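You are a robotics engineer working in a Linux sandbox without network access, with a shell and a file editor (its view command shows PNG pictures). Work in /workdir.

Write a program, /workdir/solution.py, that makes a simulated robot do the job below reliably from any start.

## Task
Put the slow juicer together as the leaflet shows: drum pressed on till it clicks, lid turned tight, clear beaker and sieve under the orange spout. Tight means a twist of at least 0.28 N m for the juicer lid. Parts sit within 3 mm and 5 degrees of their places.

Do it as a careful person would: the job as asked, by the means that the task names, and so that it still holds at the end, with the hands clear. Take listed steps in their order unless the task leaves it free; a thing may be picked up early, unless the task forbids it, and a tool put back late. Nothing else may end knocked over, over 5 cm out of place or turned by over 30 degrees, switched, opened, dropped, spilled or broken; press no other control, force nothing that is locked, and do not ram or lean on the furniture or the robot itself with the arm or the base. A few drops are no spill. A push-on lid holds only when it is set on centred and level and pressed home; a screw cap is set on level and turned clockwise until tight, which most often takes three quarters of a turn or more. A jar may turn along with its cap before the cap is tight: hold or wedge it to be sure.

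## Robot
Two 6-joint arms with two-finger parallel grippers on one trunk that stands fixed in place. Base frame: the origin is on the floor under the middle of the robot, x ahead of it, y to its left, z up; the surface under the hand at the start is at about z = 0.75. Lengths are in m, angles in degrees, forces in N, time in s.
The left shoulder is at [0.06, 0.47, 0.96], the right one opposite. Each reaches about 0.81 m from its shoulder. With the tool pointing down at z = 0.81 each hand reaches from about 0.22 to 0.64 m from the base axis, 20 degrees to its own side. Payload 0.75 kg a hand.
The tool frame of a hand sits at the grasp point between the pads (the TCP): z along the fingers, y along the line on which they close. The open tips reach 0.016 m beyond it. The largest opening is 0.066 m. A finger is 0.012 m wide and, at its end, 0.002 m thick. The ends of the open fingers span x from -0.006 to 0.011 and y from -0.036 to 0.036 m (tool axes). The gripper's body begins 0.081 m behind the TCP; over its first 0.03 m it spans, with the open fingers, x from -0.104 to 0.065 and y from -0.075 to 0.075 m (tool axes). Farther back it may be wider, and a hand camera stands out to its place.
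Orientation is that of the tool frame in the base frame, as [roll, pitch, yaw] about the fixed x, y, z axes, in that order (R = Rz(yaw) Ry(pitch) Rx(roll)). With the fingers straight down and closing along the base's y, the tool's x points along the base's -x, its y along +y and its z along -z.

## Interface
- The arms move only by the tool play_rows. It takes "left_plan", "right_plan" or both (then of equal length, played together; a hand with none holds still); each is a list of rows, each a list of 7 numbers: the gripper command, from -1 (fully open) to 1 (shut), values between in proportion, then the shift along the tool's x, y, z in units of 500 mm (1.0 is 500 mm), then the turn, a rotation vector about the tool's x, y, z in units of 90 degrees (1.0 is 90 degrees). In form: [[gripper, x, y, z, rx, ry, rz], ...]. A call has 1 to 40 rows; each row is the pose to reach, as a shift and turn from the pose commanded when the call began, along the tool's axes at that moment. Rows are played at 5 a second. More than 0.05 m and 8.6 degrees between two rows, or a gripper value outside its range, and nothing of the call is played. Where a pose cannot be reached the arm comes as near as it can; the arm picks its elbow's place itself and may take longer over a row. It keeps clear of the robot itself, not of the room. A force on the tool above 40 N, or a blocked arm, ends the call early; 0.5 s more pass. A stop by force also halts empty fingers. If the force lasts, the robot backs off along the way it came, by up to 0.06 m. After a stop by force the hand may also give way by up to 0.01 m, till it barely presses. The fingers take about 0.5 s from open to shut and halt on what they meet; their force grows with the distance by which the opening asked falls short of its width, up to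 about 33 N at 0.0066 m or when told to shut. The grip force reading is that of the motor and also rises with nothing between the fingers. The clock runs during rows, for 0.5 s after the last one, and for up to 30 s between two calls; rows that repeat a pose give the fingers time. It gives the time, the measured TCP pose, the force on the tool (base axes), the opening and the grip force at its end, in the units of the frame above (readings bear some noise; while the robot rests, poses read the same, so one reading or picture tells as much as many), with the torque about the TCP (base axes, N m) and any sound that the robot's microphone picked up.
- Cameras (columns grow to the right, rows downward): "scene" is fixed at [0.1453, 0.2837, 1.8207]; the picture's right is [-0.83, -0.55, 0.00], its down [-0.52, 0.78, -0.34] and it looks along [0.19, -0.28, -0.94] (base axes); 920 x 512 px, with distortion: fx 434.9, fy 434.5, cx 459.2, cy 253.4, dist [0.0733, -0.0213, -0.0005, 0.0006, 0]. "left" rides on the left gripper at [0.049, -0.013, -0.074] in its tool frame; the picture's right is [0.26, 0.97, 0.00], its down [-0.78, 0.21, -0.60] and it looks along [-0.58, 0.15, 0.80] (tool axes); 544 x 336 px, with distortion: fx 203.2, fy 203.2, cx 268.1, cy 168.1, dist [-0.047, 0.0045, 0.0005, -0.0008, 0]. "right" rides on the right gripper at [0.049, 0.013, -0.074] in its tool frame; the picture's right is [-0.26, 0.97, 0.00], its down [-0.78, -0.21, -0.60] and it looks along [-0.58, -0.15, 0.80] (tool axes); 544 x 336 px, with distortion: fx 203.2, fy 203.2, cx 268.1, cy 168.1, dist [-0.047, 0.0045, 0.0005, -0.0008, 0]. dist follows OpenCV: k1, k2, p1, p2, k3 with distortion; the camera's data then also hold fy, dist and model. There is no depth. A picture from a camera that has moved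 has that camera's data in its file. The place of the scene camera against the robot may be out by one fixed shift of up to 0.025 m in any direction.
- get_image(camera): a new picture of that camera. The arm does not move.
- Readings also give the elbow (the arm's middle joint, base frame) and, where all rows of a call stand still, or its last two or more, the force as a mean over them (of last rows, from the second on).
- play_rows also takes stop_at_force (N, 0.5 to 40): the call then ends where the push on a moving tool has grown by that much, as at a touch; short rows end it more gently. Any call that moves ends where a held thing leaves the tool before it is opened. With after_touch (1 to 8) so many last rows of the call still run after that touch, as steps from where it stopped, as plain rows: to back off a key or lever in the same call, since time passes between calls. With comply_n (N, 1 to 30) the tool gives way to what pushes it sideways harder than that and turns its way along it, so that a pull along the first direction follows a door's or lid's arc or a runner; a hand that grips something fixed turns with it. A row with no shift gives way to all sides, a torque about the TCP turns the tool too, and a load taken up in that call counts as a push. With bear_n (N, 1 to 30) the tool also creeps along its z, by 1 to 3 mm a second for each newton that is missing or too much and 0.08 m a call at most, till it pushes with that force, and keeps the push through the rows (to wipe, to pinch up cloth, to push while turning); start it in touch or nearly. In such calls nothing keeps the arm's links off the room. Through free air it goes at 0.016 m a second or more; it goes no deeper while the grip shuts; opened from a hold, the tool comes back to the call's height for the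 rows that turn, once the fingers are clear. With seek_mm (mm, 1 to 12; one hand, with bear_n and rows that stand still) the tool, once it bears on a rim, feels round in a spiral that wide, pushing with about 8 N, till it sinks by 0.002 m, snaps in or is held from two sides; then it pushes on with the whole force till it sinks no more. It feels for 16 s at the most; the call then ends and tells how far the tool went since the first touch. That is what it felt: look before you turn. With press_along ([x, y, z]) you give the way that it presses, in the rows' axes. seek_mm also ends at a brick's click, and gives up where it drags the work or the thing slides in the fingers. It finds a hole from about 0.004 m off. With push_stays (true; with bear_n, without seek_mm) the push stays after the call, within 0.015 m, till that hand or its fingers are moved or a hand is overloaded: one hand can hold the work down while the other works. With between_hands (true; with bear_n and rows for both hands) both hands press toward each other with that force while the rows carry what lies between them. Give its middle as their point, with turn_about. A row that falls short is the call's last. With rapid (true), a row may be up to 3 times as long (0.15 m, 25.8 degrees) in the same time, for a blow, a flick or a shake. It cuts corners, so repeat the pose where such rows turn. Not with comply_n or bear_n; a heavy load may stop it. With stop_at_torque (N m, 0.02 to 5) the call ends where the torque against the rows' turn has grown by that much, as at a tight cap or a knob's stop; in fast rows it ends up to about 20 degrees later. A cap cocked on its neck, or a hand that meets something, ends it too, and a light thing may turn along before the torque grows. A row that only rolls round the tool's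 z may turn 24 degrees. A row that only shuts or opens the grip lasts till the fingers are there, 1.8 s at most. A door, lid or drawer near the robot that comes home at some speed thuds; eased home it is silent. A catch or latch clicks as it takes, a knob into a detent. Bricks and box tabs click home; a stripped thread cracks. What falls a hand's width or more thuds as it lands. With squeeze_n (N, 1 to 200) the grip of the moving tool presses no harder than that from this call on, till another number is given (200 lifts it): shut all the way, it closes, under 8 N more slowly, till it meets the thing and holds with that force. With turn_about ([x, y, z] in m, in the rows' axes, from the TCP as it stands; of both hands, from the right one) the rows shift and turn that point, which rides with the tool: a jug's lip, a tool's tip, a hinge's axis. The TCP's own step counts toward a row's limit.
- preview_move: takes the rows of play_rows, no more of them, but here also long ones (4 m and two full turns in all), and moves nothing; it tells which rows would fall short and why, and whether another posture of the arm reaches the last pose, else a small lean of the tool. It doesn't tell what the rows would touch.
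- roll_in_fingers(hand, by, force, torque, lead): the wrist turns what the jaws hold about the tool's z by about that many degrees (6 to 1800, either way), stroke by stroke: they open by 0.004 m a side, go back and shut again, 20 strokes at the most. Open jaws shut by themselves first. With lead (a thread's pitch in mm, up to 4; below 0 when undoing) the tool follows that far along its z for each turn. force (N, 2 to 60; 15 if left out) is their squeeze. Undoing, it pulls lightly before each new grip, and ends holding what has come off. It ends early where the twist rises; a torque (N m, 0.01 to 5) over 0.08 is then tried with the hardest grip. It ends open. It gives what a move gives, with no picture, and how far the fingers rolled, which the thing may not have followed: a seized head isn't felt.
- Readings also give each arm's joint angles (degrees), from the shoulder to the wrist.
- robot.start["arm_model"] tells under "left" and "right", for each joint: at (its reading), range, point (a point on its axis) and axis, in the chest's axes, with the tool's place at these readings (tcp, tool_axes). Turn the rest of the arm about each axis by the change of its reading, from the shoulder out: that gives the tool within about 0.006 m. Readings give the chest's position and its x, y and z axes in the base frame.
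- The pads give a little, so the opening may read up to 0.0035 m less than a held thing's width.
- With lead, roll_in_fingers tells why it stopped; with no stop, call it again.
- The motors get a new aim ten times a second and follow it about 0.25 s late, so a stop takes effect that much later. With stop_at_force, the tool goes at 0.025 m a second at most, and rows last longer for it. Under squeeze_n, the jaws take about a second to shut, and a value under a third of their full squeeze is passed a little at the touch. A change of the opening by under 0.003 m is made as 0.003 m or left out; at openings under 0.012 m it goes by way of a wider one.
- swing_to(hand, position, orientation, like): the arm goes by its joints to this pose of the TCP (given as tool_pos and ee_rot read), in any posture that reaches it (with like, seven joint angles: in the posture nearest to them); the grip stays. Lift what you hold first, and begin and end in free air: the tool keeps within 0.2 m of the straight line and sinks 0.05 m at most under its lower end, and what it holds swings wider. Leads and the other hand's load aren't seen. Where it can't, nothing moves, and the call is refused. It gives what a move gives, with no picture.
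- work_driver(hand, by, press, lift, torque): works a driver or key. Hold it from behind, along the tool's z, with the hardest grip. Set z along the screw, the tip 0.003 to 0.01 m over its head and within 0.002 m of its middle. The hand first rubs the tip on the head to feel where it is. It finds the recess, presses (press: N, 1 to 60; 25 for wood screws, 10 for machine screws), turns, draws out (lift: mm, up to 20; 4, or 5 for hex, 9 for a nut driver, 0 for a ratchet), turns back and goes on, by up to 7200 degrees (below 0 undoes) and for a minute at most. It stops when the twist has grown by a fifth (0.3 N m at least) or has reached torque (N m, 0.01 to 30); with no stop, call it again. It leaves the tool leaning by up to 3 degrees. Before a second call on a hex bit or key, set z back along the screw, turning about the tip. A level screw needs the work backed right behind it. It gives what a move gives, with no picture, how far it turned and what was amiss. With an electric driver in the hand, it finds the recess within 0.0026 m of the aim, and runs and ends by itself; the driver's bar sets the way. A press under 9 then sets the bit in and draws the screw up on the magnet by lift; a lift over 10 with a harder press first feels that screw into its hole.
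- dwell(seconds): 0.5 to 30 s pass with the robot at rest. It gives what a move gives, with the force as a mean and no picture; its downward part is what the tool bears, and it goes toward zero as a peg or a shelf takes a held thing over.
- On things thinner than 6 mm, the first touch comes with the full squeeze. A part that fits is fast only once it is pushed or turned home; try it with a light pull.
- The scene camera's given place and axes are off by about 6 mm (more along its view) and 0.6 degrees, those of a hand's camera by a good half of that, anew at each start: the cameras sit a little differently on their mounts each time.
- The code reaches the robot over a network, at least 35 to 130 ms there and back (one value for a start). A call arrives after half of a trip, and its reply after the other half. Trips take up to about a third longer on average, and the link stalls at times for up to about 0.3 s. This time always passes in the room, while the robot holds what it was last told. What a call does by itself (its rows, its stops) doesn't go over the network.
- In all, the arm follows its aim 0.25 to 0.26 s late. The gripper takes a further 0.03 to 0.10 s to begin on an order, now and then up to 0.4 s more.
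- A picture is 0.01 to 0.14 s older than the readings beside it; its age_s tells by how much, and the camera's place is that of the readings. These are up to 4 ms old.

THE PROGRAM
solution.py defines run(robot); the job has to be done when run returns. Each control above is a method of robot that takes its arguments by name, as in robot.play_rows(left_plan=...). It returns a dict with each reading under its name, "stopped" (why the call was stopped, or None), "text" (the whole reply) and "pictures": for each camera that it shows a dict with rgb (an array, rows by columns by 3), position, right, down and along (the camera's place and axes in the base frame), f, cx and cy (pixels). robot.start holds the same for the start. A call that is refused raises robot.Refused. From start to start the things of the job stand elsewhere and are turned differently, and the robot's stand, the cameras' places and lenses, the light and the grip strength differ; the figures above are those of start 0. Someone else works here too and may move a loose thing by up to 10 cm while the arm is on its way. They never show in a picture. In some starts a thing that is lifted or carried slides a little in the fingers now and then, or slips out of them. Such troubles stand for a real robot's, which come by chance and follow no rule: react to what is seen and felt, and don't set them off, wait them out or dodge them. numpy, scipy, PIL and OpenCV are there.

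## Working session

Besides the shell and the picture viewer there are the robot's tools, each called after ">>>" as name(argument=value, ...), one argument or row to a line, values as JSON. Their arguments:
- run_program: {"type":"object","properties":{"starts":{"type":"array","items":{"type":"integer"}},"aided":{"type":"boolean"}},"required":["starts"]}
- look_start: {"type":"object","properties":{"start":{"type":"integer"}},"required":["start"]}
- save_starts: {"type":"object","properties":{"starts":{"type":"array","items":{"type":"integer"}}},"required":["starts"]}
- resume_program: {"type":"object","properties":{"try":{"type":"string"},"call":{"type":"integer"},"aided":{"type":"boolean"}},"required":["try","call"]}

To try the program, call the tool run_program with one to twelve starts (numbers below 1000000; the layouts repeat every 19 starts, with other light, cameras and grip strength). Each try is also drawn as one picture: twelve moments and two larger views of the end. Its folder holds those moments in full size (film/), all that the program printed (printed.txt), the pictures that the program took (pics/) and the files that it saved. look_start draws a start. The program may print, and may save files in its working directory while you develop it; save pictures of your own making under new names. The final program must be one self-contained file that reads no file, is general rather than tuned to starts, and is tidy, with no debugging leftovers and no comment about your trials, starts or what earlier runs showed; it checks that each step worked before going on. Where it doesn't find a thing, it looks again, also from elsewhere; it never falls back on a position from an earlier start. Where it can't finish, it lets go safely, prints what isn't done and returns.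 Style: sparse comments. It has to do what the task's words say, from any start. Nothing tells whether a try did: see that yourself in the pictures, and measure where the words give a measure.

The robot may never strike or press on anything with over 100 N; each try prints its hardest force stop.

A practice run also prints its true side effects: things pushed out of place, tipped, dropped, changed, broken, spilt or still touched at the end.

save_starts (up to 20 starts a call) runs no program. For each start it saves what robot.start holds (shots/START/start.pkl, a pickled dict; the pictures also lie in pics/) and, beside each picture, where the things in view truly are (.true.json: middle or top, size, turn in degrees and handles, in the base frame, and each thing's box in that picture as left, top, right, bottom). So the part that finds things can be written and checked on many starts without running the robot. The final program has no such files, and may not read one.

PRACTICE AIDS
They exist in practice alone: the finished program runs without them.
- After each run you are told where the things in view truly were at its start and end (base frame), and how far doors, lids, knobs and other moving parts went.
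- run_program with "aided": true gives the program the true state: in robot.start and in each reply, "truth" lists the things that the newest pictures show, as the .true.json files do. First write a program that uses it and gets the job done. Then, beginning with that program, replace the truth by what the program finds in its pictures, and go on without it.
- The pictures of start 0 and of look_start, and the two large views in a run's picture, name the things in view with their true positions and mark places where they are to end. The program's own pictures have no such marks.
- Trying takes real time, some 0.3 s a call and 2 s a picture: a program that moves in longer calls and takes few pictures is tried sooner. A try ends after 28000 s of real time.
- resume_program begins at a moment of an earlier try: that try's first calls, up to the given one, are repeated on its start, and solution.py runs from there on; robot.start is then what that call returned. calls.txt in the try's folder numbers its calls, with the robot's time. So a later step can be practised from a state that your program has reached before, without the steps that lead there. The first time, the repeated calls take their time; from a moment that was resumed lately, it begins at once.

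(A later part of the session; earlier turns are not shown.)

```bash
cd /workdir && cat src/40_belief.py src/50_arm.py
```

```text
# ---------------------------------------------------------------- what is known, and how well

class Frame:
    """A pose T in its parent's axes, whose error is a block of the belief's covariance."""

    def __init__(self, belief, T, sigma, parent=None, shape=None):
        self.T, self.parent, self.shape = T, parent, shape
        self.columns = belief.add(self, sigma)

    def world(self):
        return self.parent.world() @ self.T if self.parent else self.T

    def sway(self, size):
        """The twist of this frame about the origin for each unit of error."""
        J = self.parent.sway(size) if self.parent else np.zeros((6, size))
        J[:, self.columns] += adjoint(self.world())
        return J

    def correct(self, error):
        self.T = self.T @ step(error)


class Belief:
    """A Kalman filter over all frames, fed with the edges in pictures."""
    MODEL_ERROR = spread(.15, .15, .1, .1)

    def __init__(self):
        self.frames, self.P = [], np.zeros((0, 0))
        self.random = np.random.default_rng(0)

    def add(self, frame, sigma):
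        columns = slice(len(self.P), len(self.P) + len(sigma))
        self.P = np.pad(self.P, (0, len(sigma)))
        self.P[columns, columns] = np.diag(np.square(sigma))
        self.frames.append(frame)
        return columns

    def loosen(self, frame, sigma, keep=1.0):
        self.P[frame.columns] *= keep
        self.P[:, frame.columns] *= keep
        self.P[frame.columns, frame.columns] += np.diag(np.square(sigma))

    def put(self, frame, T, sigma, parent=None):
        frame.T, frame.parent = T, parent
        self.loosen(frame, sigma, 0)

    def relative(self, frame, other):
        """The error of a frame against another, in its own axes, for each unit of error."""
        size = len(self.P)
        return adjoint(inv(frame.world())) @ (frame.sway(size) - (other.sway(size) if other else 0))

    def attach(self, frame, parent):
        A = np.eye(len(self.P))
        A[frame.columns] = self.relative(frame, parent)
        self.P = A @ self.P @ A.T
        frame.T, frame.parent = inv(parent.world()) @ frame.world() if parent else frame.world(), parent

    def state(self):
        return self.P.copy(), [f.T for f in self.frames]

    def restore(self, state):
        self.P = state[0].copy()
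        for frame, T in zip(self.frames, state[1]):
            frame.T = T

    def bodies(self):
        return [(f.shape, f.world()) for f in self.frames if f.shape and f.T is not None]

    def fit(self, view, camera, things, least=0.0):
        """Aligns the things' edges with the picture. Gives the share of each thing's edges that was found;
        learns nothing if the first thing's share is under least."""
        before = self.state()
        values, vectors = np.linalg.eigh(self.P)
        root = vectors * np.sqrt(np.maximum(values, 0))
        _, gains, ways = np.linalg.svd(np.vstack([self.relative(t, camera) for t in things]) @ root, full_matrices=False)
        basis = root @ ways[gains > 2e-6].T
        rank = basis.shape[1]
        z = np.zeros(rank + 6 * len(things))
        for stage in range(4):
            view.T, bodies = camera.world(), self.bodies()
            traces = [view.trace(t.shape, t.world(), bodies) for t in things]
            owner = np.concatenate([np.full(len(trace[0]), k) for k, trace in enumerate(traces)])
            _, X, uv, normals, kinds, groups = (np.concatenate(column) for column in zip(*traces))
            if (owner == 0).sum() < 12:
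                found = np.zeros(len(owner))
                break
            levers, D = view.lever(X, normals), np.zeros((len(X), len(z)))
            for k, thing in enumerate(things):
                own = levers[owner == k] @ adjoint(thing.world())
                D[owner == k, :rank] = own @ self.relative(thing, camera) @ basis
                D[owner == k, rank + 6 * k:rank + 6 * k + 6] = own * self.MODEL_ERROR
            width = np.percentile(norm(D, axis=1), 90) / (1, 4, np.inf, np.inf)[stage]
            places, strengths = view.marks(uv, normals, kinds, int(np.clip(3 * width + 3, 3, 60)))
            places += (D[:, :rank] @ z[:rank])[:, None]
            z, found = self.align(D, places, strengths, z, width, (1, .25, 0, 0)[stage])
            member = np.unique(1000 * owner + groups)[:, None] == 1000 * owner + groups
            sums, weight = member @ (D * found[:, None]) * 2, 2 * member @ found + 1 / .25 ** 2
            information = np.eye(len(z)) + 2 * (D.T * found) @ D - (sums.T / weight) @ sums
            seen = nearest(places, strengths, D @ z, 1.0)[0]
            if stage > 1:
                z = np.linalg.solve(information, 2 * D.T @ (found * seen) - (sums.T / weight) @ (2 * member @ (found * seen)))
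            self.restore(before)
            for frame in self.frames:
                if frame.T is not None:
                    frame.correct((basis @ z[:rank])[frame.columns])
        shares = [found[owner == k].sum() / max(20, (owner == k).sum()) for k in range(len(things))]
        if shares[0] > least:
            self.P = self.P - basis @ (np.eye(rank) - np.linalg.inv(information)[:rank, :rank]) @ basis.T
        else:
            self.restore(before)
        view.T = camera.world()
        return shares

    def align(self, D, places, strengths, start, width, scatter):
        """The errors, in standard deviations, that put most edge points on marks; tried from many starts."""
        Z = start[None]
        if scatter and width > .7:
            Z = start + scatter * self.random.normal(size=(1200, len(start))) * self.random.uniform(.3, 1.4, (1200, 1))
            few = self.random.permutation(len(D))[:150]
            scores = nearest(places[few], strengths[few], Z @ D[few].T, max(1.2, width / 4))[1].sum(1)
            Z = np.vstack([start, Z[np.argsort(-scores)[:24]]])
        for blur in np.geomspace(max(1.2, width / 4), .9, 8):
            seen, found = nearest(places, strengths, Z @ D.T, blur)
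            weighted = D.T * found[:, None] / blur ** 2
            Z = np.linalg.solve(np.eye(len(start)) + weighted @ D, weighted @ seen[..., None])[..., 0]
        found = nearest(places, strengths, Z @ D.T, 1.0)[1]
        best = np.argmax(found.sum(1) - (Z ** 2).sum(1) / 2)
        return Z[best], found[best]


def nearest(places, strengths, expected, blur):
    """For each edge point the mark that best fits the expected offset, and how well."""
    fits = strengths * np.exp(-.5 * ((places - expected[..., None]) / blur) ** 2)
    best = fits.argmax(-1)
    return places[np.arange(len(places)), best], np.take_along_axis(fits, best[..., None], -1)[..., 0]


# ---------------------------------------------------------------- arms

UPPER, FORE, PALM = .3058, .3, .1997
CRANK = np.array([0, 11.23, -11.23, 0, 0, 0])
LIMITS = np.array([(-170, 170), (-88, 78), (-5, 160), (-165, 165), (-100, 120), (-165, 165)])
GIVE = np.array([.66, .24, .22, .8, 1.2, 2.3])  # degrees for each N m
OPEN = 66 * MM
PINCH = np.array([3.8, 0, 12]) * MM


class Trouble(Exception):
    """A step that did not work out."""


def chain(q):
    """The tool's pose in the shoulder's axes, and each joint's twist."""
    T, twists = np.eye(4), []
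    for angle, axis, length in zip(q, 'zyyzyz', (0, UPPER, FORE, 0, 0, PALM)):
        way = T[:3, 'xyz'.index(axis)]
        twists.append(np.r_[np.cross(T[:3, 3], way), way])
        R = turn(axis, angle)
        T = T @ pose(R[:, 2] * length, R)
    return T, np.array(twists).T


def solve(T, near):
    """The joint angles, nearest to near, that give the tool this pose; None out of reach."""
    wrist = T[:3, 3] - T[:3, 2] * PALM
    span = norm(wrist)
    if not .1 < span < UPPER + FORE - MM:
        return None
    heading, slope = bearing(wrist), np.arccos(wrist[2] / span) / DEG
    upper = slope - np.arccos((UPPER ** 2 + span ** 2 - FORE ** 2) / (2 * UPPER * span)) / DEG
    fore = slope + np.arccos((FORE ** 2 + span ** 2 - UPPER ** 2) / (2 * FORE * span)) / DEG
    M = (turn('z', heading) @ turn('y', fore)).T @ T[:3, :3]
    options = [np.array([heading, upper, fore - upper, bearing(s * M[:2, 2]), s * np.arccos(np.clip(M[2, 2], -1, 1)) / DEG,
                         bearing(s * M[2, :2] * [-1, 1])]) for s in (1, -1)]
    return min(options, key=lambda q: norm(q - near))


def pointing(heading, tilt):
    """Tool axes with the fingers leaning from straight down toward a heading, the camera beneath them."""
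    return turn('z', heading) @ turn('y', 180 - tilt)


class Joints(Frame):
    """The tool as the joint readings q place it; T holds the readings' offsets."""
    q = None

    def world(self):
        return self.parent.world() @ chain(self.q + self.T)[0]

    def sway(self, size):
        J = self.parent.sway(size)
        J[:, self.columns] += adjoint(self.parent.world()) @ chain(self.q + self.T)[1] * DEG
        return J

    def correct(self, error):
        self.T = self.T + error


class Lag:
    """How far the command has to lead each soft joint: a filter on its sag and its friction."""

    def __init__(self):
        self.x = np.array([(0, .3), (-.85, .6), (-.5, .42), (0, .18), (-.1, .22), (0, .3)])
        self.doubt = np.array([(.06, .1), (.3, .2), (.25, .12), (.06, .05), (.12, .05), (.06, .06)])
        self.P = np.array([np.diag(d ** 2) for d in self.doubt])

    @staticmethod
    def terms(q, way):
        upper, fore = np.sin(q[1] * DEG), np.sin((q[1] + q[2]) * DEG)
        load = np.array([1, upper + .6 * fore + .05, .9 * fore + .1, 1, 1, 1])
        return np.c_[load, way * (.3 + .7 * abs(load))]

    def lead(self, q, way):
        return (self.terms(q, way) * self.x).sum(1)

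    def age(self, degrees):
        self.P += np.array([np.diag(d ** 2) for d in self.doubt]) * min(.008 + degrees / 250, .3)

    def learn(self, q, way, error):
        for j, h in enumerate(self.terms(q, way)):
            if way[j]:
                gain = self.P[j] @ h / (h @ self.P[j] @ h + (.1, .15, .22, .25, .25, .25)[j] ** 2)
                self.x[j] += gain * np.clip(error[j], -1.5, 1.5)
                self.P[j] -= np.outer(gain, h @ self.P[j])
        self.x[:, 1] = np.clip(self.x[:, 1], 0, 1.6)


class Arm:
    SLACK = spread(.6, .6, .15, .15)
    REACH = .592

    def __init__(self, robot, belief, name):
        self.robot, self.belief, self.name = robot, belief, name
        self.side = 1 if name == 'left' else -1
        start = robot.start
        self.shoulder = np.add(start['chest position'], start['arm_model'][name]['point'][1]).round(3)
        self.stand = Frame(belief, pose(self.shoulder), spread(3, 2, .6, .6))
        self.joints = Joints(belief, np.zeros(6), (1.5, 1.5, 1.5, 3.5, 3, 3.5), self.stand)
        self.hand = Frame(belief, np.eye(4), self.SLACK, self.joints)
        mount = inv(self.reading(start)) @ View(start['pictures'][name]).told
        self.camera = Frame(belief, mount, spread(2, 4, .22, .22), self.hand)
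        self.fingers = [Frame(belief, np.eye(4), spread(.1, .1, .01, .01), self.hand, FINGERS[s]) for s in (1, -1)]
        self.signs = np.array([-self.side, 1, 1, -self.side, 1, -self.side])
        self.lag, self.opening, self.load, self.snaps = Lag(), OPEN, None, 0
        self.read(start)
        self.command, self.synced = self.joints.q, False

    def reading(self, reply):
        R = Rotation.from_euler('xyz', reply[self.name + '_ee_rot'], degrees=True).as_matrix()
        return pose(reply[self.name + '_tool_pos'], R)

    def read(self, reply):
        rough = np.delete(reply[self.name + '_joint angles'], 2) * self.signs + CRANK
        q = solve(shifted(self.reading(reply), -self.shoulder), rough)
        q = rough if q is None or norm(q - rough) > 4 else q
        keep = 1.0 if self.joints.q is None else np.exp(-norm(q - self.joints.q) / 40)
        self.joints.q, self.hand.T = q, step(keep * gap(np.eye(4), self.hand.T))
        self.belief.loosen(self.hand, self.SLACK * np.sqrt(1 - keep ** 2), keep)
        self.width = reply[self.name + '_width']
        self.snaps += len(re.findall(r'heard:.*(snap|click)', reply['text']))
        self.force = np.array(reply[self.name + '_contact_force'])
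        self.torque = np.array(reply[self.name + '_torque'])
        for finger, side in zip(self.fingers, (1, -1)):
            finger.T = pose((0, side * self.width / 2, 0))

    @property
    def pose(self):
        return self.hand.world()

    def heading(self, point):
        return bearing(point - self.shoulder)

    def angles(self, T, near=None):
        """The readings at which the hand truly has this pose; None where it cannot."""
        near = self.joints.q * [1, 1, 1, .3, 1, .3] if near is None else near
        q = solve(inv(self.stand.world()) @ T @ inv(self.hand.T), near + self.joints.T)
        if q is None:
            return None
        q = q - self.joints.T
        return q if (q > LIMITS[:, 0]).all() and (q < LIMITS[:, 1]).all() else None

    def pose_at(self, q):
        return self.stand.world() @ chain(q + self.joints.T)[0] @ self.hand.T

    def within_reach(self, T):
        """The pose, drawn toward the shoulder as far as that is needed."""
        wrist = T[:3, 3] - T[:3, 2] * PALM - self.shoulder
        flat = np.hypot(*wrist[:2])
        return shifted(T, wrist * [1, 1, 0] * (min(np.sqrt(max(self.REACH ** 2 - wrist[2] ** 2, 0)), flat) / flat - 1))

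    def jump(self, q):
        """Goes to joint readings by an absolute order, after which the command is known again."""
        q = q + self.lag.lead(q, 0)
        T = shifted(chain(q)[0], self.shoulder)
        self.read(self.robot.swing_to(
            hand=self.name, position=T[:3, 3].tolist(), like=np.insert((q - CRANK) * self.signs, 2, 0).tolist(),
            orientation=Rotation.from_matrix(T[:3, :3]).as_euler('xyz', degrees=True).tolist()))
        self.command, self.synced = q, True

    def play(self, commands, **options):
        """Plays joint commands as rows, split where they are too long. False if the call was cut short."""
        path = [self.command]
        for q in commands:
            d = gap(chain(path[-1])[0], chain(q)[0])
            count = int(max(norm(d[:3]) / .036, norm(d[3:]) / DEG / 6, abs(q - path[-1]).max() / 9)) + 1
            path += list(np.linspace(path[-1], q, count + 1)[1:])
        grip = float(np.clip(1 - 2 * self.opening / OPEN, -1, 1))
        for first in range(1, len(path), 40):
            origin, part = chain(self.command)[0], path[first:first + 40]
            rows = [[grip, *(gap(origin, chain(q)[0]) / ([.5] * 3 + [np.pi / 2] * 3)).tolist()] for q in part]
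            reply = self.robot.play_rows(**{self.name + '_plan': rows}, **options)
            self.read(reply)
            self.command = part[-1]
            if reply['stopped'] or 'now the measured' in reply['text'] or 'out of reach' in reply['text']:
                self.command, self.synced = self.joints.q, False
                return False
        return True

    def follow(self, path, free=True, **options):
        """Goes through joint readings, leading each joint by what sag and friction hold it back."""
        start, end = self.joints.q, path[-1]
        moves = np.diff([start, *path], axis=0)
        ways = np.sign(moves) * (abs(moves) * len(path) > .04)
        commands = [q + self.lag.lead(q, way) for q, way in zip(path, ways)]
        done = self.play(commands + commands[-1:] * 2 + [end + self.lag.lead(end, 0)], **options)
        self.lag.age(norm((end - start)[:3]))
        if done and free:
            self.lag.learn(end, ways[-1], end - self.joints.q)
        return done

    def glide(self, *goals, pace=.012, **options):
        """Moves the hand along straight lines, by pace a row."""
        path, T, q = [], self.pose, self.joints.q
        for goal in goals:
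            d = gap(T, goal)
            count = int(max(norm(d[:3]), norm(d[3:]) * .2) / pace) + 1
            for share in np.arange(1, count + 1) / count:
                q = self.angles(T @ step(d * share), q)
                if q is None:
                    raise Trouble(f'the {self.name} arm cannot reach')
                path.append(q)
            T = goal
        return self.follow(path, **options)

    def settle(self, goal, within=.6 * MM, tries=4):
        for _ in range(tries):
            miss = goal[:3, 3] - self.pose[:3, 3]
            if norm(miss * [1, 1, .5]) < within:
                break
            self.glide(goal, pace=.004)

    def push(self, force, q, rows=8, **options):
        """Leads the joints beyond the readings q by as much as makes the hand exert this force."""
        T, twists = chain(q)
        end = q + self.lag.lead(q, 0) + GIVE * (twists.T @ np.r_[force, np.cross(T[:3, 3], force)])
        return self.play([*np.linspace(self.command, end, rows + 1)[1:], end, end], **options)

    def grip(self, opening, rows=4, **options):
        self.opening = opening
        self.play([self.command] * rows, **options)

    def look(self):
        view = View(self.robot.get_image(camera=self.name)['pictures'][self.name])
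        view.T = self.camera.world()
        return view
```

```bash
cd /workdir && cat src/60_room.py src/70_search.py src/75_things.py; cat tools/dbg.py tools/build.py
```

```text
# ---------------------------------------------------------------- keeping clear

def hand_cloud(opening):
    """Points on the fingers and on the gripper's body, in the tool's axes."""
    tip, knee = box((-2, 9), (0, 2), (16,)), np.array([(-13, 4, -24), (-13, 19, -24), (17.5, 4, -24), (17.5, 19, -24)])
    root = box((-32, 28), (8, 28), (-55,))
    blade = np.vstack([np.linspace(tip, knee, 6), np.linspace(knee, root, 4)]).reshape(-1, 3) + [0, opening / MM / 2, 0]
    body = np.vstack([box(np.linspace(-104, 65, 8), np.linspace(-75, 75, 7), (-81,)),
                      box((-104, 65), np.linspace(-75, 75, 5), (-111, -150))])
    return np.vstack([blade, blade * [1, -1, 1], body]) * MM


def gaps(points, posts):
    """The least distance of the points from each upright post (x, y, radius, top)."""
    aside = norm(points[:, None, :2] - posts[:, :2], axis=2) - posts[:, 2]
    above = points[:, 2:] - posts[:, 3]
    return np.where((aside > 0) & (above > 0), np.hypot(aside, above), np.maximum(aside, above)).min(0)


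def crowding(points, posts, margin):
    return (np.maximum(1 - gaps(points, posts) / margin, 0) ** 2).sum()


def strain(q):
    """How awkward a posture is: stretched, folded, or with the wrist near a limit or straight."""
    if q is None:
        return np.inf
    over = np.array([(36 - q[2]) / 14, (q[2] - 138) / 12, (22 - abs(q[4])) / 12, (abs(q[3]) - 85) / 30,
                     (q[4] - 100) / 12, (-15 - q[4]) / 40, (abs(q[5]) - 120) / 25, (-50 - q[1]) / 20])
    return (np.maximum(over, 0) ** 2).sum()


# ---------------------------------------------------------------- finding things anywhere

# Mean and spread of the logarithms of brightness, of red against green and of blue against both; the table is 0.
COLOURS = {'teal': ((-.45, -.3, .11), (.4, .08, .07)), 'orange': ((-.65, .39, -.88), (.5, .12, .22)),
           'green': ((-.95, -.46, -.31), (.5, .15, .14)), 'brown': ((-1, .35, -.45), (.4, .12, .16)),
           'cream': ((-.5, .04, -.14), (.4, .05, .06)), 'steel': ((-.95, 0, -.04), (.45, .05, .05)),
           'dark': ((-1.35, -.02, -.01), (.42, .08, .08)), 'black': ((-2.4, 0, .02), (.7, .09, .09)),
           'glass': ((-.4, -.09, .03), (.3, .09, .06)), 'ivory': ((-.1, .02, -.08), (.35, .05, .07))}
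WAYS = 8


def patch(colour, r, z, at=(0, 0)):
    """Points of a thing that show this colour."""
    a = np.arange(10) * 36 * DEG
    return WAYS + list(COLOURS).index(colour), np.c_[at[0] + r * np.cos(a), at[1] + r * np.sin(a), z + 0 * a] * MM


def grid(low, high, z, pitch=3 * MM):
    return box(np.arange(low[0], high[0], pitch), np.arange(low[1], high[1], pitch), [z])


class Chart:
    """A view, as one layer for each direction of edges and one for each colour; blind where bodies are in the way."""

    def __init__(self, view, bodies=()):
        self.view = view
        gx, gy = (cv2.Sobel(view.image, -1, *order) / 8 for order in ((1, 0), (0, 1)))
        layers, (v, u) = [], np.indices(gx.shape[:2], np.float32)
        way = np.arctan2(2 * (gx * gy).sum(2), (gx * gx - gy * gy).sum(2)) / 2
        rise = np.sqrt((gx * gx + gy * gy).sum(2))
        beside = np.maximum(*(cv2.remap(rise, u + s * np.cos(way), v + s * np.sin(way), cv2.INTER_LINEAR) for s in (1, -1)))
        power = (rise / (25 + view.image[..., 0]) ** .7) ** 2
        strength = np.where(rise >= beside, power / (power + .13 ** 2), 0)
        for k in range(WAYS):
            layer = (strength * np.cos(way - k * np.pi / WAYS) ** 10).astype(np.float32)
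            layers.append(cv2.GaussianBlur(cv2.dilate(layer, np.ones((3, 3))), (0, 0), .6))
        rgb = cv2.GaussianBlur(view.rgb.astype(np.float32), (0, 0), 1) + 8
        low, high = np.percentile(rgb.sum(2), (80, 95))
        white = np.median(rgb[(rgb.sum(2) >= low) & (rgb.sum(2) <= high)], axis=0)
        tints = np.log(rgb / white) @ np.array([[1 / 3, 1, -.5], [1 / 3, -1, -.5], [1 / 3, 0, 1]])
        layers += [np.exp(-(((tints - mean) / sigma) ** 2).sum(2) / 4) for mean, sigma in COLOURS.values()]
        blind, eye = np.zeros(u[::4, ::4].size, bool), view.T[:3, 3]
        far = eye + view.rays(np.c_[u[::4, ::4].ravel(), v[::4, ::4].ravel()])
        for body, place in bodies:
            blind |= body.hides(apply(inv(place), eye), apply(inv(place), far))
        blind = cv2.dilate(blind.reshape(u[::4, ::4].shape).astype(np.uint8), np.ones((3, 3)))
        self.sight = 1 - cv2.resize(blind, u.shape[::-1])
        self.sight[[0, -1]] = self.sight[:, [0, -1]] = 0
        self.layers = np.array(layers, np.float32) * self.sight

    def read(self, X, layer):
        """For each row of points, the sum of a layer over them and how many of them are in sight."""
        u, v = np.moveaxis(np.clip(self.view.project(X).round(), 0, self.view.size - 1).astype(int), -1, 0)
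        return np.array([self.layers[layer, v, u].sum(-1), self.sight[v, u].sum(-1)])


def candidates(charts, thing, places, turns, count=4):
    """The best few (score, pose) of a thing among these places and turns: sifted by colour, ranked by edges too."""
    colours = np.ones((len(turns), len(places)))
    for R, colour in zip(turns, colours):
        for layer, points in thing.patches:
            live = colour > .3
            found, seen = sum(chart.read(places[live, None] + points @ R.T, layer) for chart in charts)
            colour[live] *= ((found + .6) / (seen + 2)) ** (1 / len(thing.patches))
    best = np.argsort(-colours, axis=None)[:8000]
    ways, spots = np.unravel_index(best[colours.flat[best] > .33], colours.shape)
    cells = np.unique(np.c_[ways, places[spots] // .04], axis=0, return_inverse=True)[1].ravel()
    scores = np.zeros(len(spots))
    for cell in np.unique(cells):
        own, sums = cells == cell, 0
        T = pose(places[spots[own]].mean(0), turns[ways[own][0]])
        for chart in charts:
            _, X, _, normals, _, _ = chart.view.trace(thing.shape, T, [(thing.shape, T)], 6)
            layer = (np.arctan2(normals[:, 1], normals[:, 0]) / np.pi * WAYS).round().astype(int) % WAYS
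            sums = sums + chart.read(X + (places[spots[own]] - T[:3, 3])[:, None], layer)
        scores[own] = sums[0] / (sums[1] + 15) * colours[ways[own], spots[own]] ** .5
    result = []
    while len(result) < count and scores.any():
        k = scores.argmax()
        result.append((scores[k], pose(places[spots[k]], turns[ways[k]])))
        scores[norm(places[spots] - places[spots[k]], axis=1) < .025] = 0
    return result


def trays_in(chart):
    """The poses of the teal trays in a view from above, the left one first."""
    mask = (chart.layers[patch('teal', 0, 0)[0]] > .25).astype(np.uint8)
    count, labels = cv2.connectedComponents(cv2.morphologyEx(cv2.morphologyEx(mask, cv2.MORPH_OPEN, np.ones((3, 3))),
                                                              cv2.MORPH_CLOSE, np.ones((7, 7))))
    poses, eye = [], chart.view.T[:3, 3]
    for label in range(1, count):
        rays = chart.view.rays(np.argwhere(labels == label)[:, ::-1])
        flat = eye[:2] + rays[:, :2] * (TABLE + 8 * MM - eye[2]) / rays[:, 2:]
        middle, sides, angle = cv2.minAreaRect(flat.astype(np.float32))
        if abs(np.sort(sides) - (.21, .3)).max() < .035:
            poses.append(pose([*middle, TABLE], turn('z', (angle + 90 * (sides[0] > sides[1]) + 90) % 180 - 90)))
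    return sorted(poses, key=lambda T: -T[1, 3])


# ---------------------------------------------------------------- the juicer (sizes in mm)

class Thing(Frame):
    """A frame with a shape, patches of colour, and upright posts (x, y, radius, top) that enclose it."""

    def __init__(self, belief, name, shape, patches, posts):
        super().__init__(belief, None, np.zeros(6), None, shape)
        self.name, self.patches, self.bulk = name, patches, np.array(posts, float) * MM
        self.height = self.bulk[:, 3].max()

    @property
    def place(self):
        return self.world()[:3, 3]

    def posts(self):
        tops = apply(self.world(), self.bulk[:, [0, 1, 3]])
        return np.c_[tops[:, :2], self.bulk[:, 2], tops[:, 2]]

    def cloud(self):
        a = np.arange(12) * 30 * DEG
        return np.array([(x + r * c, y + r * s, z) for x, y, r, top in self.bulk for z in (0, top)
                         for c, s in zip(np.cos(a), np.sin(a))])


class Part(Thing):
    """A part with its seat on its host. It meets the host at entry above the seat, the fit is close from gate on,
    and it comes down to rest; one with play is let go just above that. It is held at height hold,
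    across its middle or by a wall that lies reach from it."""

    def __init__(self, belief, name, shape, patches, posts, host, seat, entry, gate, hold, width,
                 reach=0, rest=0, tilts=(20, 45), squeeze=200, keyed=False, play=False):
        super().__init__(belief, name, shape, patches, posts)
        self.host, self.seat, self.tilts, self.squeeze = host, np.array(seat) * MM, tilts, squeeze
        self.entry, self.gate, self.rest = entry * MM, gate * MM, rest * MM
        self.hold, self.width, self.reach = hold * MM, width * MM, reach * MM
        self.opening = min(self.width + 20 * MM, OPEN)
        self.keyed, self.play, self.fitted = keyed, play, False
        self.home = self.heading = None

    def goal(self, above=0.0):
        return self.host.world() @ pose(self.seat + above * UP)

    def offset(self):
        """How far it is beside its seat, how far above it, and how much it leans."""
        D = inv(self.goal()) @ self.world()
        return norm(D[:2, 3]), D[2, 3], lean(D)

    def grasp(self, T, heading, tilt, side):
        R = pointing(heading, tilt)
        return pose(apply(T, self.hold * UP) + side * self.reach * R[:, 1] - R @ PINCH, R)


def juicer(b):
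    """The base, and the parts in the leaflet's order."""
    base = Thing(b, 'base', BASE, [patch('ivory', 25, 85), patch('dark', 20, 11, (0, 105)), patch('dark', 20, 11, (0, -105))],
                 [(0, 0, 54, 110), (0, 0, 7, 127), (0, 90, 60, 17), (0, -90, 60, 17)])
    clear = Part(b, 'clear beaker', CLEAR, [patch('glass', 18, 40)], [(0, 0, 30, 64)],
                 base, (0, 94, 12), entry=5, gate=5, hold=44, width=59)
    black = Part(b, 'black beaker', BLACK, [patch('black', 18, 50)], [(0, 0, 30, 64)],
                 base, (0, -94, 12), entry=5, gate=5, hold=44, width=58)
    sieve = Part(b, 'sieve', SIEVE, [patch('steel', 26, 24)], [(0, 0, 30, 31)],
                 clear, (0, 0, 42), entry=22, gate=10, hold=27.5, width=58)
    drum = Part(b, 'drum', DRUM, [patch('dark', 6, 10, (0, -62)), patch('orange', 2, 9, (0, 81)), patch('glass', 28, 25)],
                [(0, 0, 43, 50), (0, -55, 16, 20), (0, -72, 16, 20), (0, 55, 9, 17), (0, 77, 9, 17)],
                base, (0, 0, 100), entry=26, gate=10, hold=36, width=2.5, reach=41.8, rest=1, keyed=True)
    seal = Part(b, 'seal', SEAL, [patch('orange', 13.5, 7)], [(0, 0, 17, 10)],
                drum, (0, 0, 5), entry=36, gate=21, hold=7.5, width=33, tilts=(5, 40), squeeze=5, play=True)
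    cage = Part(b, 'cage', CAGE, [patch('green', 36, 50)], [(0, 0, 38, 55)],
                drum, (0, 0, 5), entry=45, gate=8, hold=51, width=3, reach=36, play=True)
    strainer = Part(b, 'strainer', STRAINER, [patch('dark', 31, 60)], [(0, 0, 33, 65)],
                    drum, (0, 0, 5), entry=55, gate=10, hold=60.5, width=3.5, reach=31, play=True)
    auger = Part(b, 'auger', AUGER, [patch('brown', 10, 32)], [(0, 0, 22, 45), (0, 0, 8, 68)],
                 drum, (0, 0, 15), entry=55, gate=11, hold=62, width=13.5, tilts=(20, 50))
    lid = Part(b, 'lid', LID, [patch('glass', 30, 25)], [(0, 0, 47, 38), (0, 0, 23, 85)],
               drum, (0, 0, 40), entry=42, gate=10, hold=66, width=46, rest=3, tilts=(35, 55))
    cone = Part(b, 'feed cone', CONE, [patch('cream', 25, 22)], [(0, 0, 31, 34)],
                lid, (0, 0, 72), entry=13, gate=13, hold=30, width=61, tilts=(25, 55), squeeze=9)
    pusher = Part(b, 'pusher', PUSHER, [patch('dark', 9, 40)], [(0, 0, 21, 45), (0, 0, 14, 71)],
                  cone, (0, 0, -23), entry=57, gate=38, hold=60, width=27, tilts=(30, 60))
    return base, [clear, black, sieve, drum, seal, cage, strainer, auger, lid, cone, pusher]


# ================================================================ development hooks
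import pickle, time, traceback, base64, zlib
np.set_printoptions(precision=3, suppress=True, linewidth=200)
NAMES = {'slow juicer base': 'base', 'green wiper cage': 'cage', 'clear juice beaker': 'clear beaker', 'froth sieve': 'sieve', 'orange seal': 'seal', 'cone strainer': 'strainer', 'black pulp beaker': 'black beaker', 'brown auger': 'auger', 'cream feed cone': 'feed cone', 'black pusher': 'pusher', 'juicing drum': 'drum', 'juicer lid': 'lid', 'left juicer tray': 'left tray', 'right juicer tray': 'right tray'}
KEYS = ('time_s', 'left_', 'right_', 'left j', 'right j', 'chest')
TAP = None
class Tap:
    """records every call"""
    def __init__(s, robot):
        global TAP; TAP = s
        s.robot, s.start, s.Refused, s.calls, s.truth, s.first, s.log, s.fresh = robot, robot.start, robot.Refused, [], {}, 0, [], set()
        s.note(robot.start)
    @property
    def n(s): return s.first + len(s.calls)
    def note(s, r):
        if r.get('truth'): s.fresh = set()
        for t in r.get('truth') or []:
            if t['name'] in NAMES: s.truth[NAMES[t['name']]] = t; s.fresh.add(NAMES[t['name']])
    def __getattr__(s, name):
        def call(**kw):
            r = getattr(s.robot, name)(**kw); s.note(r)
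            s.calls.append((name, kw, {k: v for k, v in r.items() if k != 'pictures' and k != 'text'}, {c: {k: v for k, v in p.items() if k != 'rgb'} for c, p in (r.get('pictures') or {}).items()}))
            if name != 'get_image':
                odd = [l for l in r['text'].split('\n') if l and not l.startswith(KEYS) and not l.startswith(('truth', 'stops so far'))]
                if odd or r['stopped']: print('   call', s.n, 'says', r['stopped'], '|', ' '.join(odd)[:400])
            return r
        return call
    def tp(s, name):
        t = s.truth[name]
        return pose([*t['centre'][:2], t['foot_top_z'][0]], turn('z', t['yaw'] + 90))
    def tell(s, name):
        t = s.truth.get(name)
        return t and (t['centre'], t['foot_top_z'], t['yaw'], t['tilt'])
    def dump(s):
        start = {k: v for k, v in s.start.items() if k != 'pictures'}
        pickle.dump((start, s.first, s.calls, s.log), open('tape.pkl', 'wb'))
def mm(v): return (np.asarray(v) * 1000).round(1).tolist()
def frozen(job):
    keep = job.robot
    job.robot = None
    for a in job.arms: a.robot = None
    class P(pickle.Pickler):
        def persistent_id(s, o):
            if isinstance(o, Shape): return next((k for k, v in globals().items() if v is o), None) or ('F1' if o is FINGERS[1] else 'F-1')
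            if isinstance(o, type) and globals().get(o.__name__) is o and o.__module__ == Job.__module__: return 'class ' + o.__name__
    import io
    f = io.BytesIO(); P(f).dump(job)
    job.robot = keep
    for a in job.arms: a.robot = keep
    return zlib.compress(f.getvalue())
def thawed(data, robot):
    import io
    class U(pickle.Unpickler):
        def persistent_load(s, k): return FINGERS[int(k[1:])] if k in ('F1', 'F-1') else globals()[k.replace('class ', '')]
    job = U(io.BytesIO(zlib.decompress(data))).load(); job.robot = robot
    for a in job.arms: a.robot = robot
    return job
def checkpoint(job, tag):
    open(f'state_{TAP.n}_{tag.replace(" ", "_")}.bin', 'wb').write(frozen(job)); print(f'== [{TAP.n}] {tag}  cpu {time.process_time():.0f}')
import builtins
LOG = []
def print(*a, **k):
    LOG.append(f'[{TAP.n}] ' + ' '.join(map(str, a)))
_fit = Belief.fit
def fit(self, view, camera, things, least=0.0):
    before = [inv(camera.world()) @ t.world() for t in things]
    out = _fit(self, view, camera, things, least)
    names = [getattr(t, 'name', 'finger') for t in things]
    TAP.log.append(('fit', getattr(view, 'n', None), names, out, camera.world(), [(getattr(f, 'name', None) or ('F1' if f.shape is FINGERS[1] else 'F-1'), f.world()) for f in self.frames if f.shape and f.T is not None]))
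    if names[0] != 'finger': print('   fit', '; '.join(f'{n[:6]} {s:.2f} d{norm((inv(camera.world()) @ t.world())[:3, 3] - B[:3, 3]) * 1000:.1f}' for n, s, t, B in zip(names, out, things, before) if s > 0 or n == names[0]))
    return out
Belief.fit = fit
_look = Arm.look
def look(self):
    v = _look(self); v.n = TAP.n; TAP.log.append(('look', v.n, self.name, self.joints.q, self.width, {k: TAP.truth[k] for k in TAP.fresh})); return v
Arm.look = look
_follow = Arm.follow
def follow(self, path, free=True, **o):
    q0 = self.joints.q; x = self.lag.x.copy(); r = _follow(self, path, free, **o)
    miss = chain(self.joints.q)[0][:3, 3] - chain(path[-1])[0][:3, 3]
    TAP.log.append(('move', TAP.n, self.name, q0, np.array(path), self.joints.q, x, free, self.force, self.load and self.load.name))
    p = self.load; off = ' off ' + str(mm(gap(p.goal(), p.world())[:3])) if p and p.offset()[0] < .01 else ''
    print('     move', self.name[0], len(path), 'by', mm(chain(path[-1])[0][:3, 3] - chain(q0)[0][:3, 3]), 'miss', mm(miss), 'F', self.force.tolist(), 'w', mm(self.width), off)
    return r
Arm.follow = follow
_play = Arm.play
def play(self, commands, **o):
    r = _play(self, commands, **o)
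    if sys._getframe(1).f_code.co_name in ('push', 'screw', 'pull'): print('     play', self.name[0], sys._getframe(1).f_code.co_name, mm(self.pose[:3, 3]), 'F', self.force.tolist(), 'T', self.torque.tolist(), 'w', mm(self.width))
    return r
Arm.play = play
def rel(job, part):
    t = TAP
    if part.T is None: return part.name + ' unknown'
    s = f'{part.name} belief {mm(gap(part.goal(), part.world())[:3])} {part.offset()[2]:.1f}'
    if part.name in t.fresh and 'base' in t.truth:
        seat = sum(p.seat for p in [part] + [h for h in (part.host, getattr(part.host, 'host', 0), getattr(getattr(part.host, 'host', 0), 'host', 0)) if isinstance(h, Part)])
        s += f" true {mm(apply(inv(t.tp('base')), t.tp(part.name)[:3, 3]) - seat)} {t.truth[part.name]['tilt']} yaw {t.truth[part.name]['yaw'] - t.truth['base']['yaw']}"
    return s
def wrap(name, after=None, before=None):
    f = getattr(Job, name)
    def g(job, *a, **k):
        if before: before(job, *a)
        r = f(job, *a, **k)
        if after: after(job, r, *a)
        return r
    setattr(Job, name, g)
wrap('choose', lambda job, r, arm, part: print('  choose', part.name, arm.name, np.round(r, 1).tolist()))
wrap('seated', lambda job, r, arm, part: print('  SEATED' if r else '  NOT SEATED', rel(job, part)))
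wrap('lower', lambda job, r, arm, part: print('  lowered', rel(job, part)))
wrap('watch', lambda job, r, arm, *o: o and print('    watch', rel(job, arm.load)))
wrap('close', lambda job, r, arm, part: print('  held', mm(arm.width)))
wrap('survey', lambda job, r, *a: print('  survey: missing', [p.name for p in job.missing()]))
wrap('view_base', lambda job, r, *a: print('  base at', job.base.place, round(bearing(job.base.world()[:3, 0]), 1), TAP.tell('base')))
wrap('mount', None, lambda job, part: checkpoint(job, 'before ' + part.name))
wrap('bring_base', None, lambda job: checkpoint(job, 'found'))
import sys
STATE = None
_run = run
def resume(job, tag):
    if tag == 'found': job.bring_base()
    for part in job.parts:
        if not part.fitted: job.mount(part)
    for arm in job.arms: job.park(arm)
def run(robot):
    tap = Tap(robot)
    try:
        if STATE: tap.first = STATE[0]; resume(thawed(base64.b64decode(STATE[1]), tap), STATE[2])
        else: _run(tap)
    except Exception: print('CRASH', traceback.format_exc())
    tap.dump(); open('log.txt', 'w').write('\n'.join(LOG) + '\n')
    builtins.print('\n'.join(l[:200] for l in LOG if not l.split('] ', 1)[1].startswith((' ', '=='))))
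"""build.py [dbg xN] [RUN:CALL]"""
import glob,sys,base64
src=''.join(open(f).read() for f in sorted(glob.glob('/workdir/src/*.py')))
for extra in sys.argv[1:]:
    if ':' in extra:
        run,call=extra.split(':'); f=glob.glob(f'/workdir/runs/{run}*/state_{call}_*.bin')[0]; print(f)
        src+=f'\nSTATE = ({call}, {base64.b64encode(open(f,"rb").read())!r}, {f.split("_")[-1][:-4]!r})\n'
    else: src+='\n'+open('/workdir/tools/'+extra+'.py').read()
compile(src,'solution.py','exec'); open('/workdir/solution.py','w').write(src); print(len(src.split('\n')),'lines')
```

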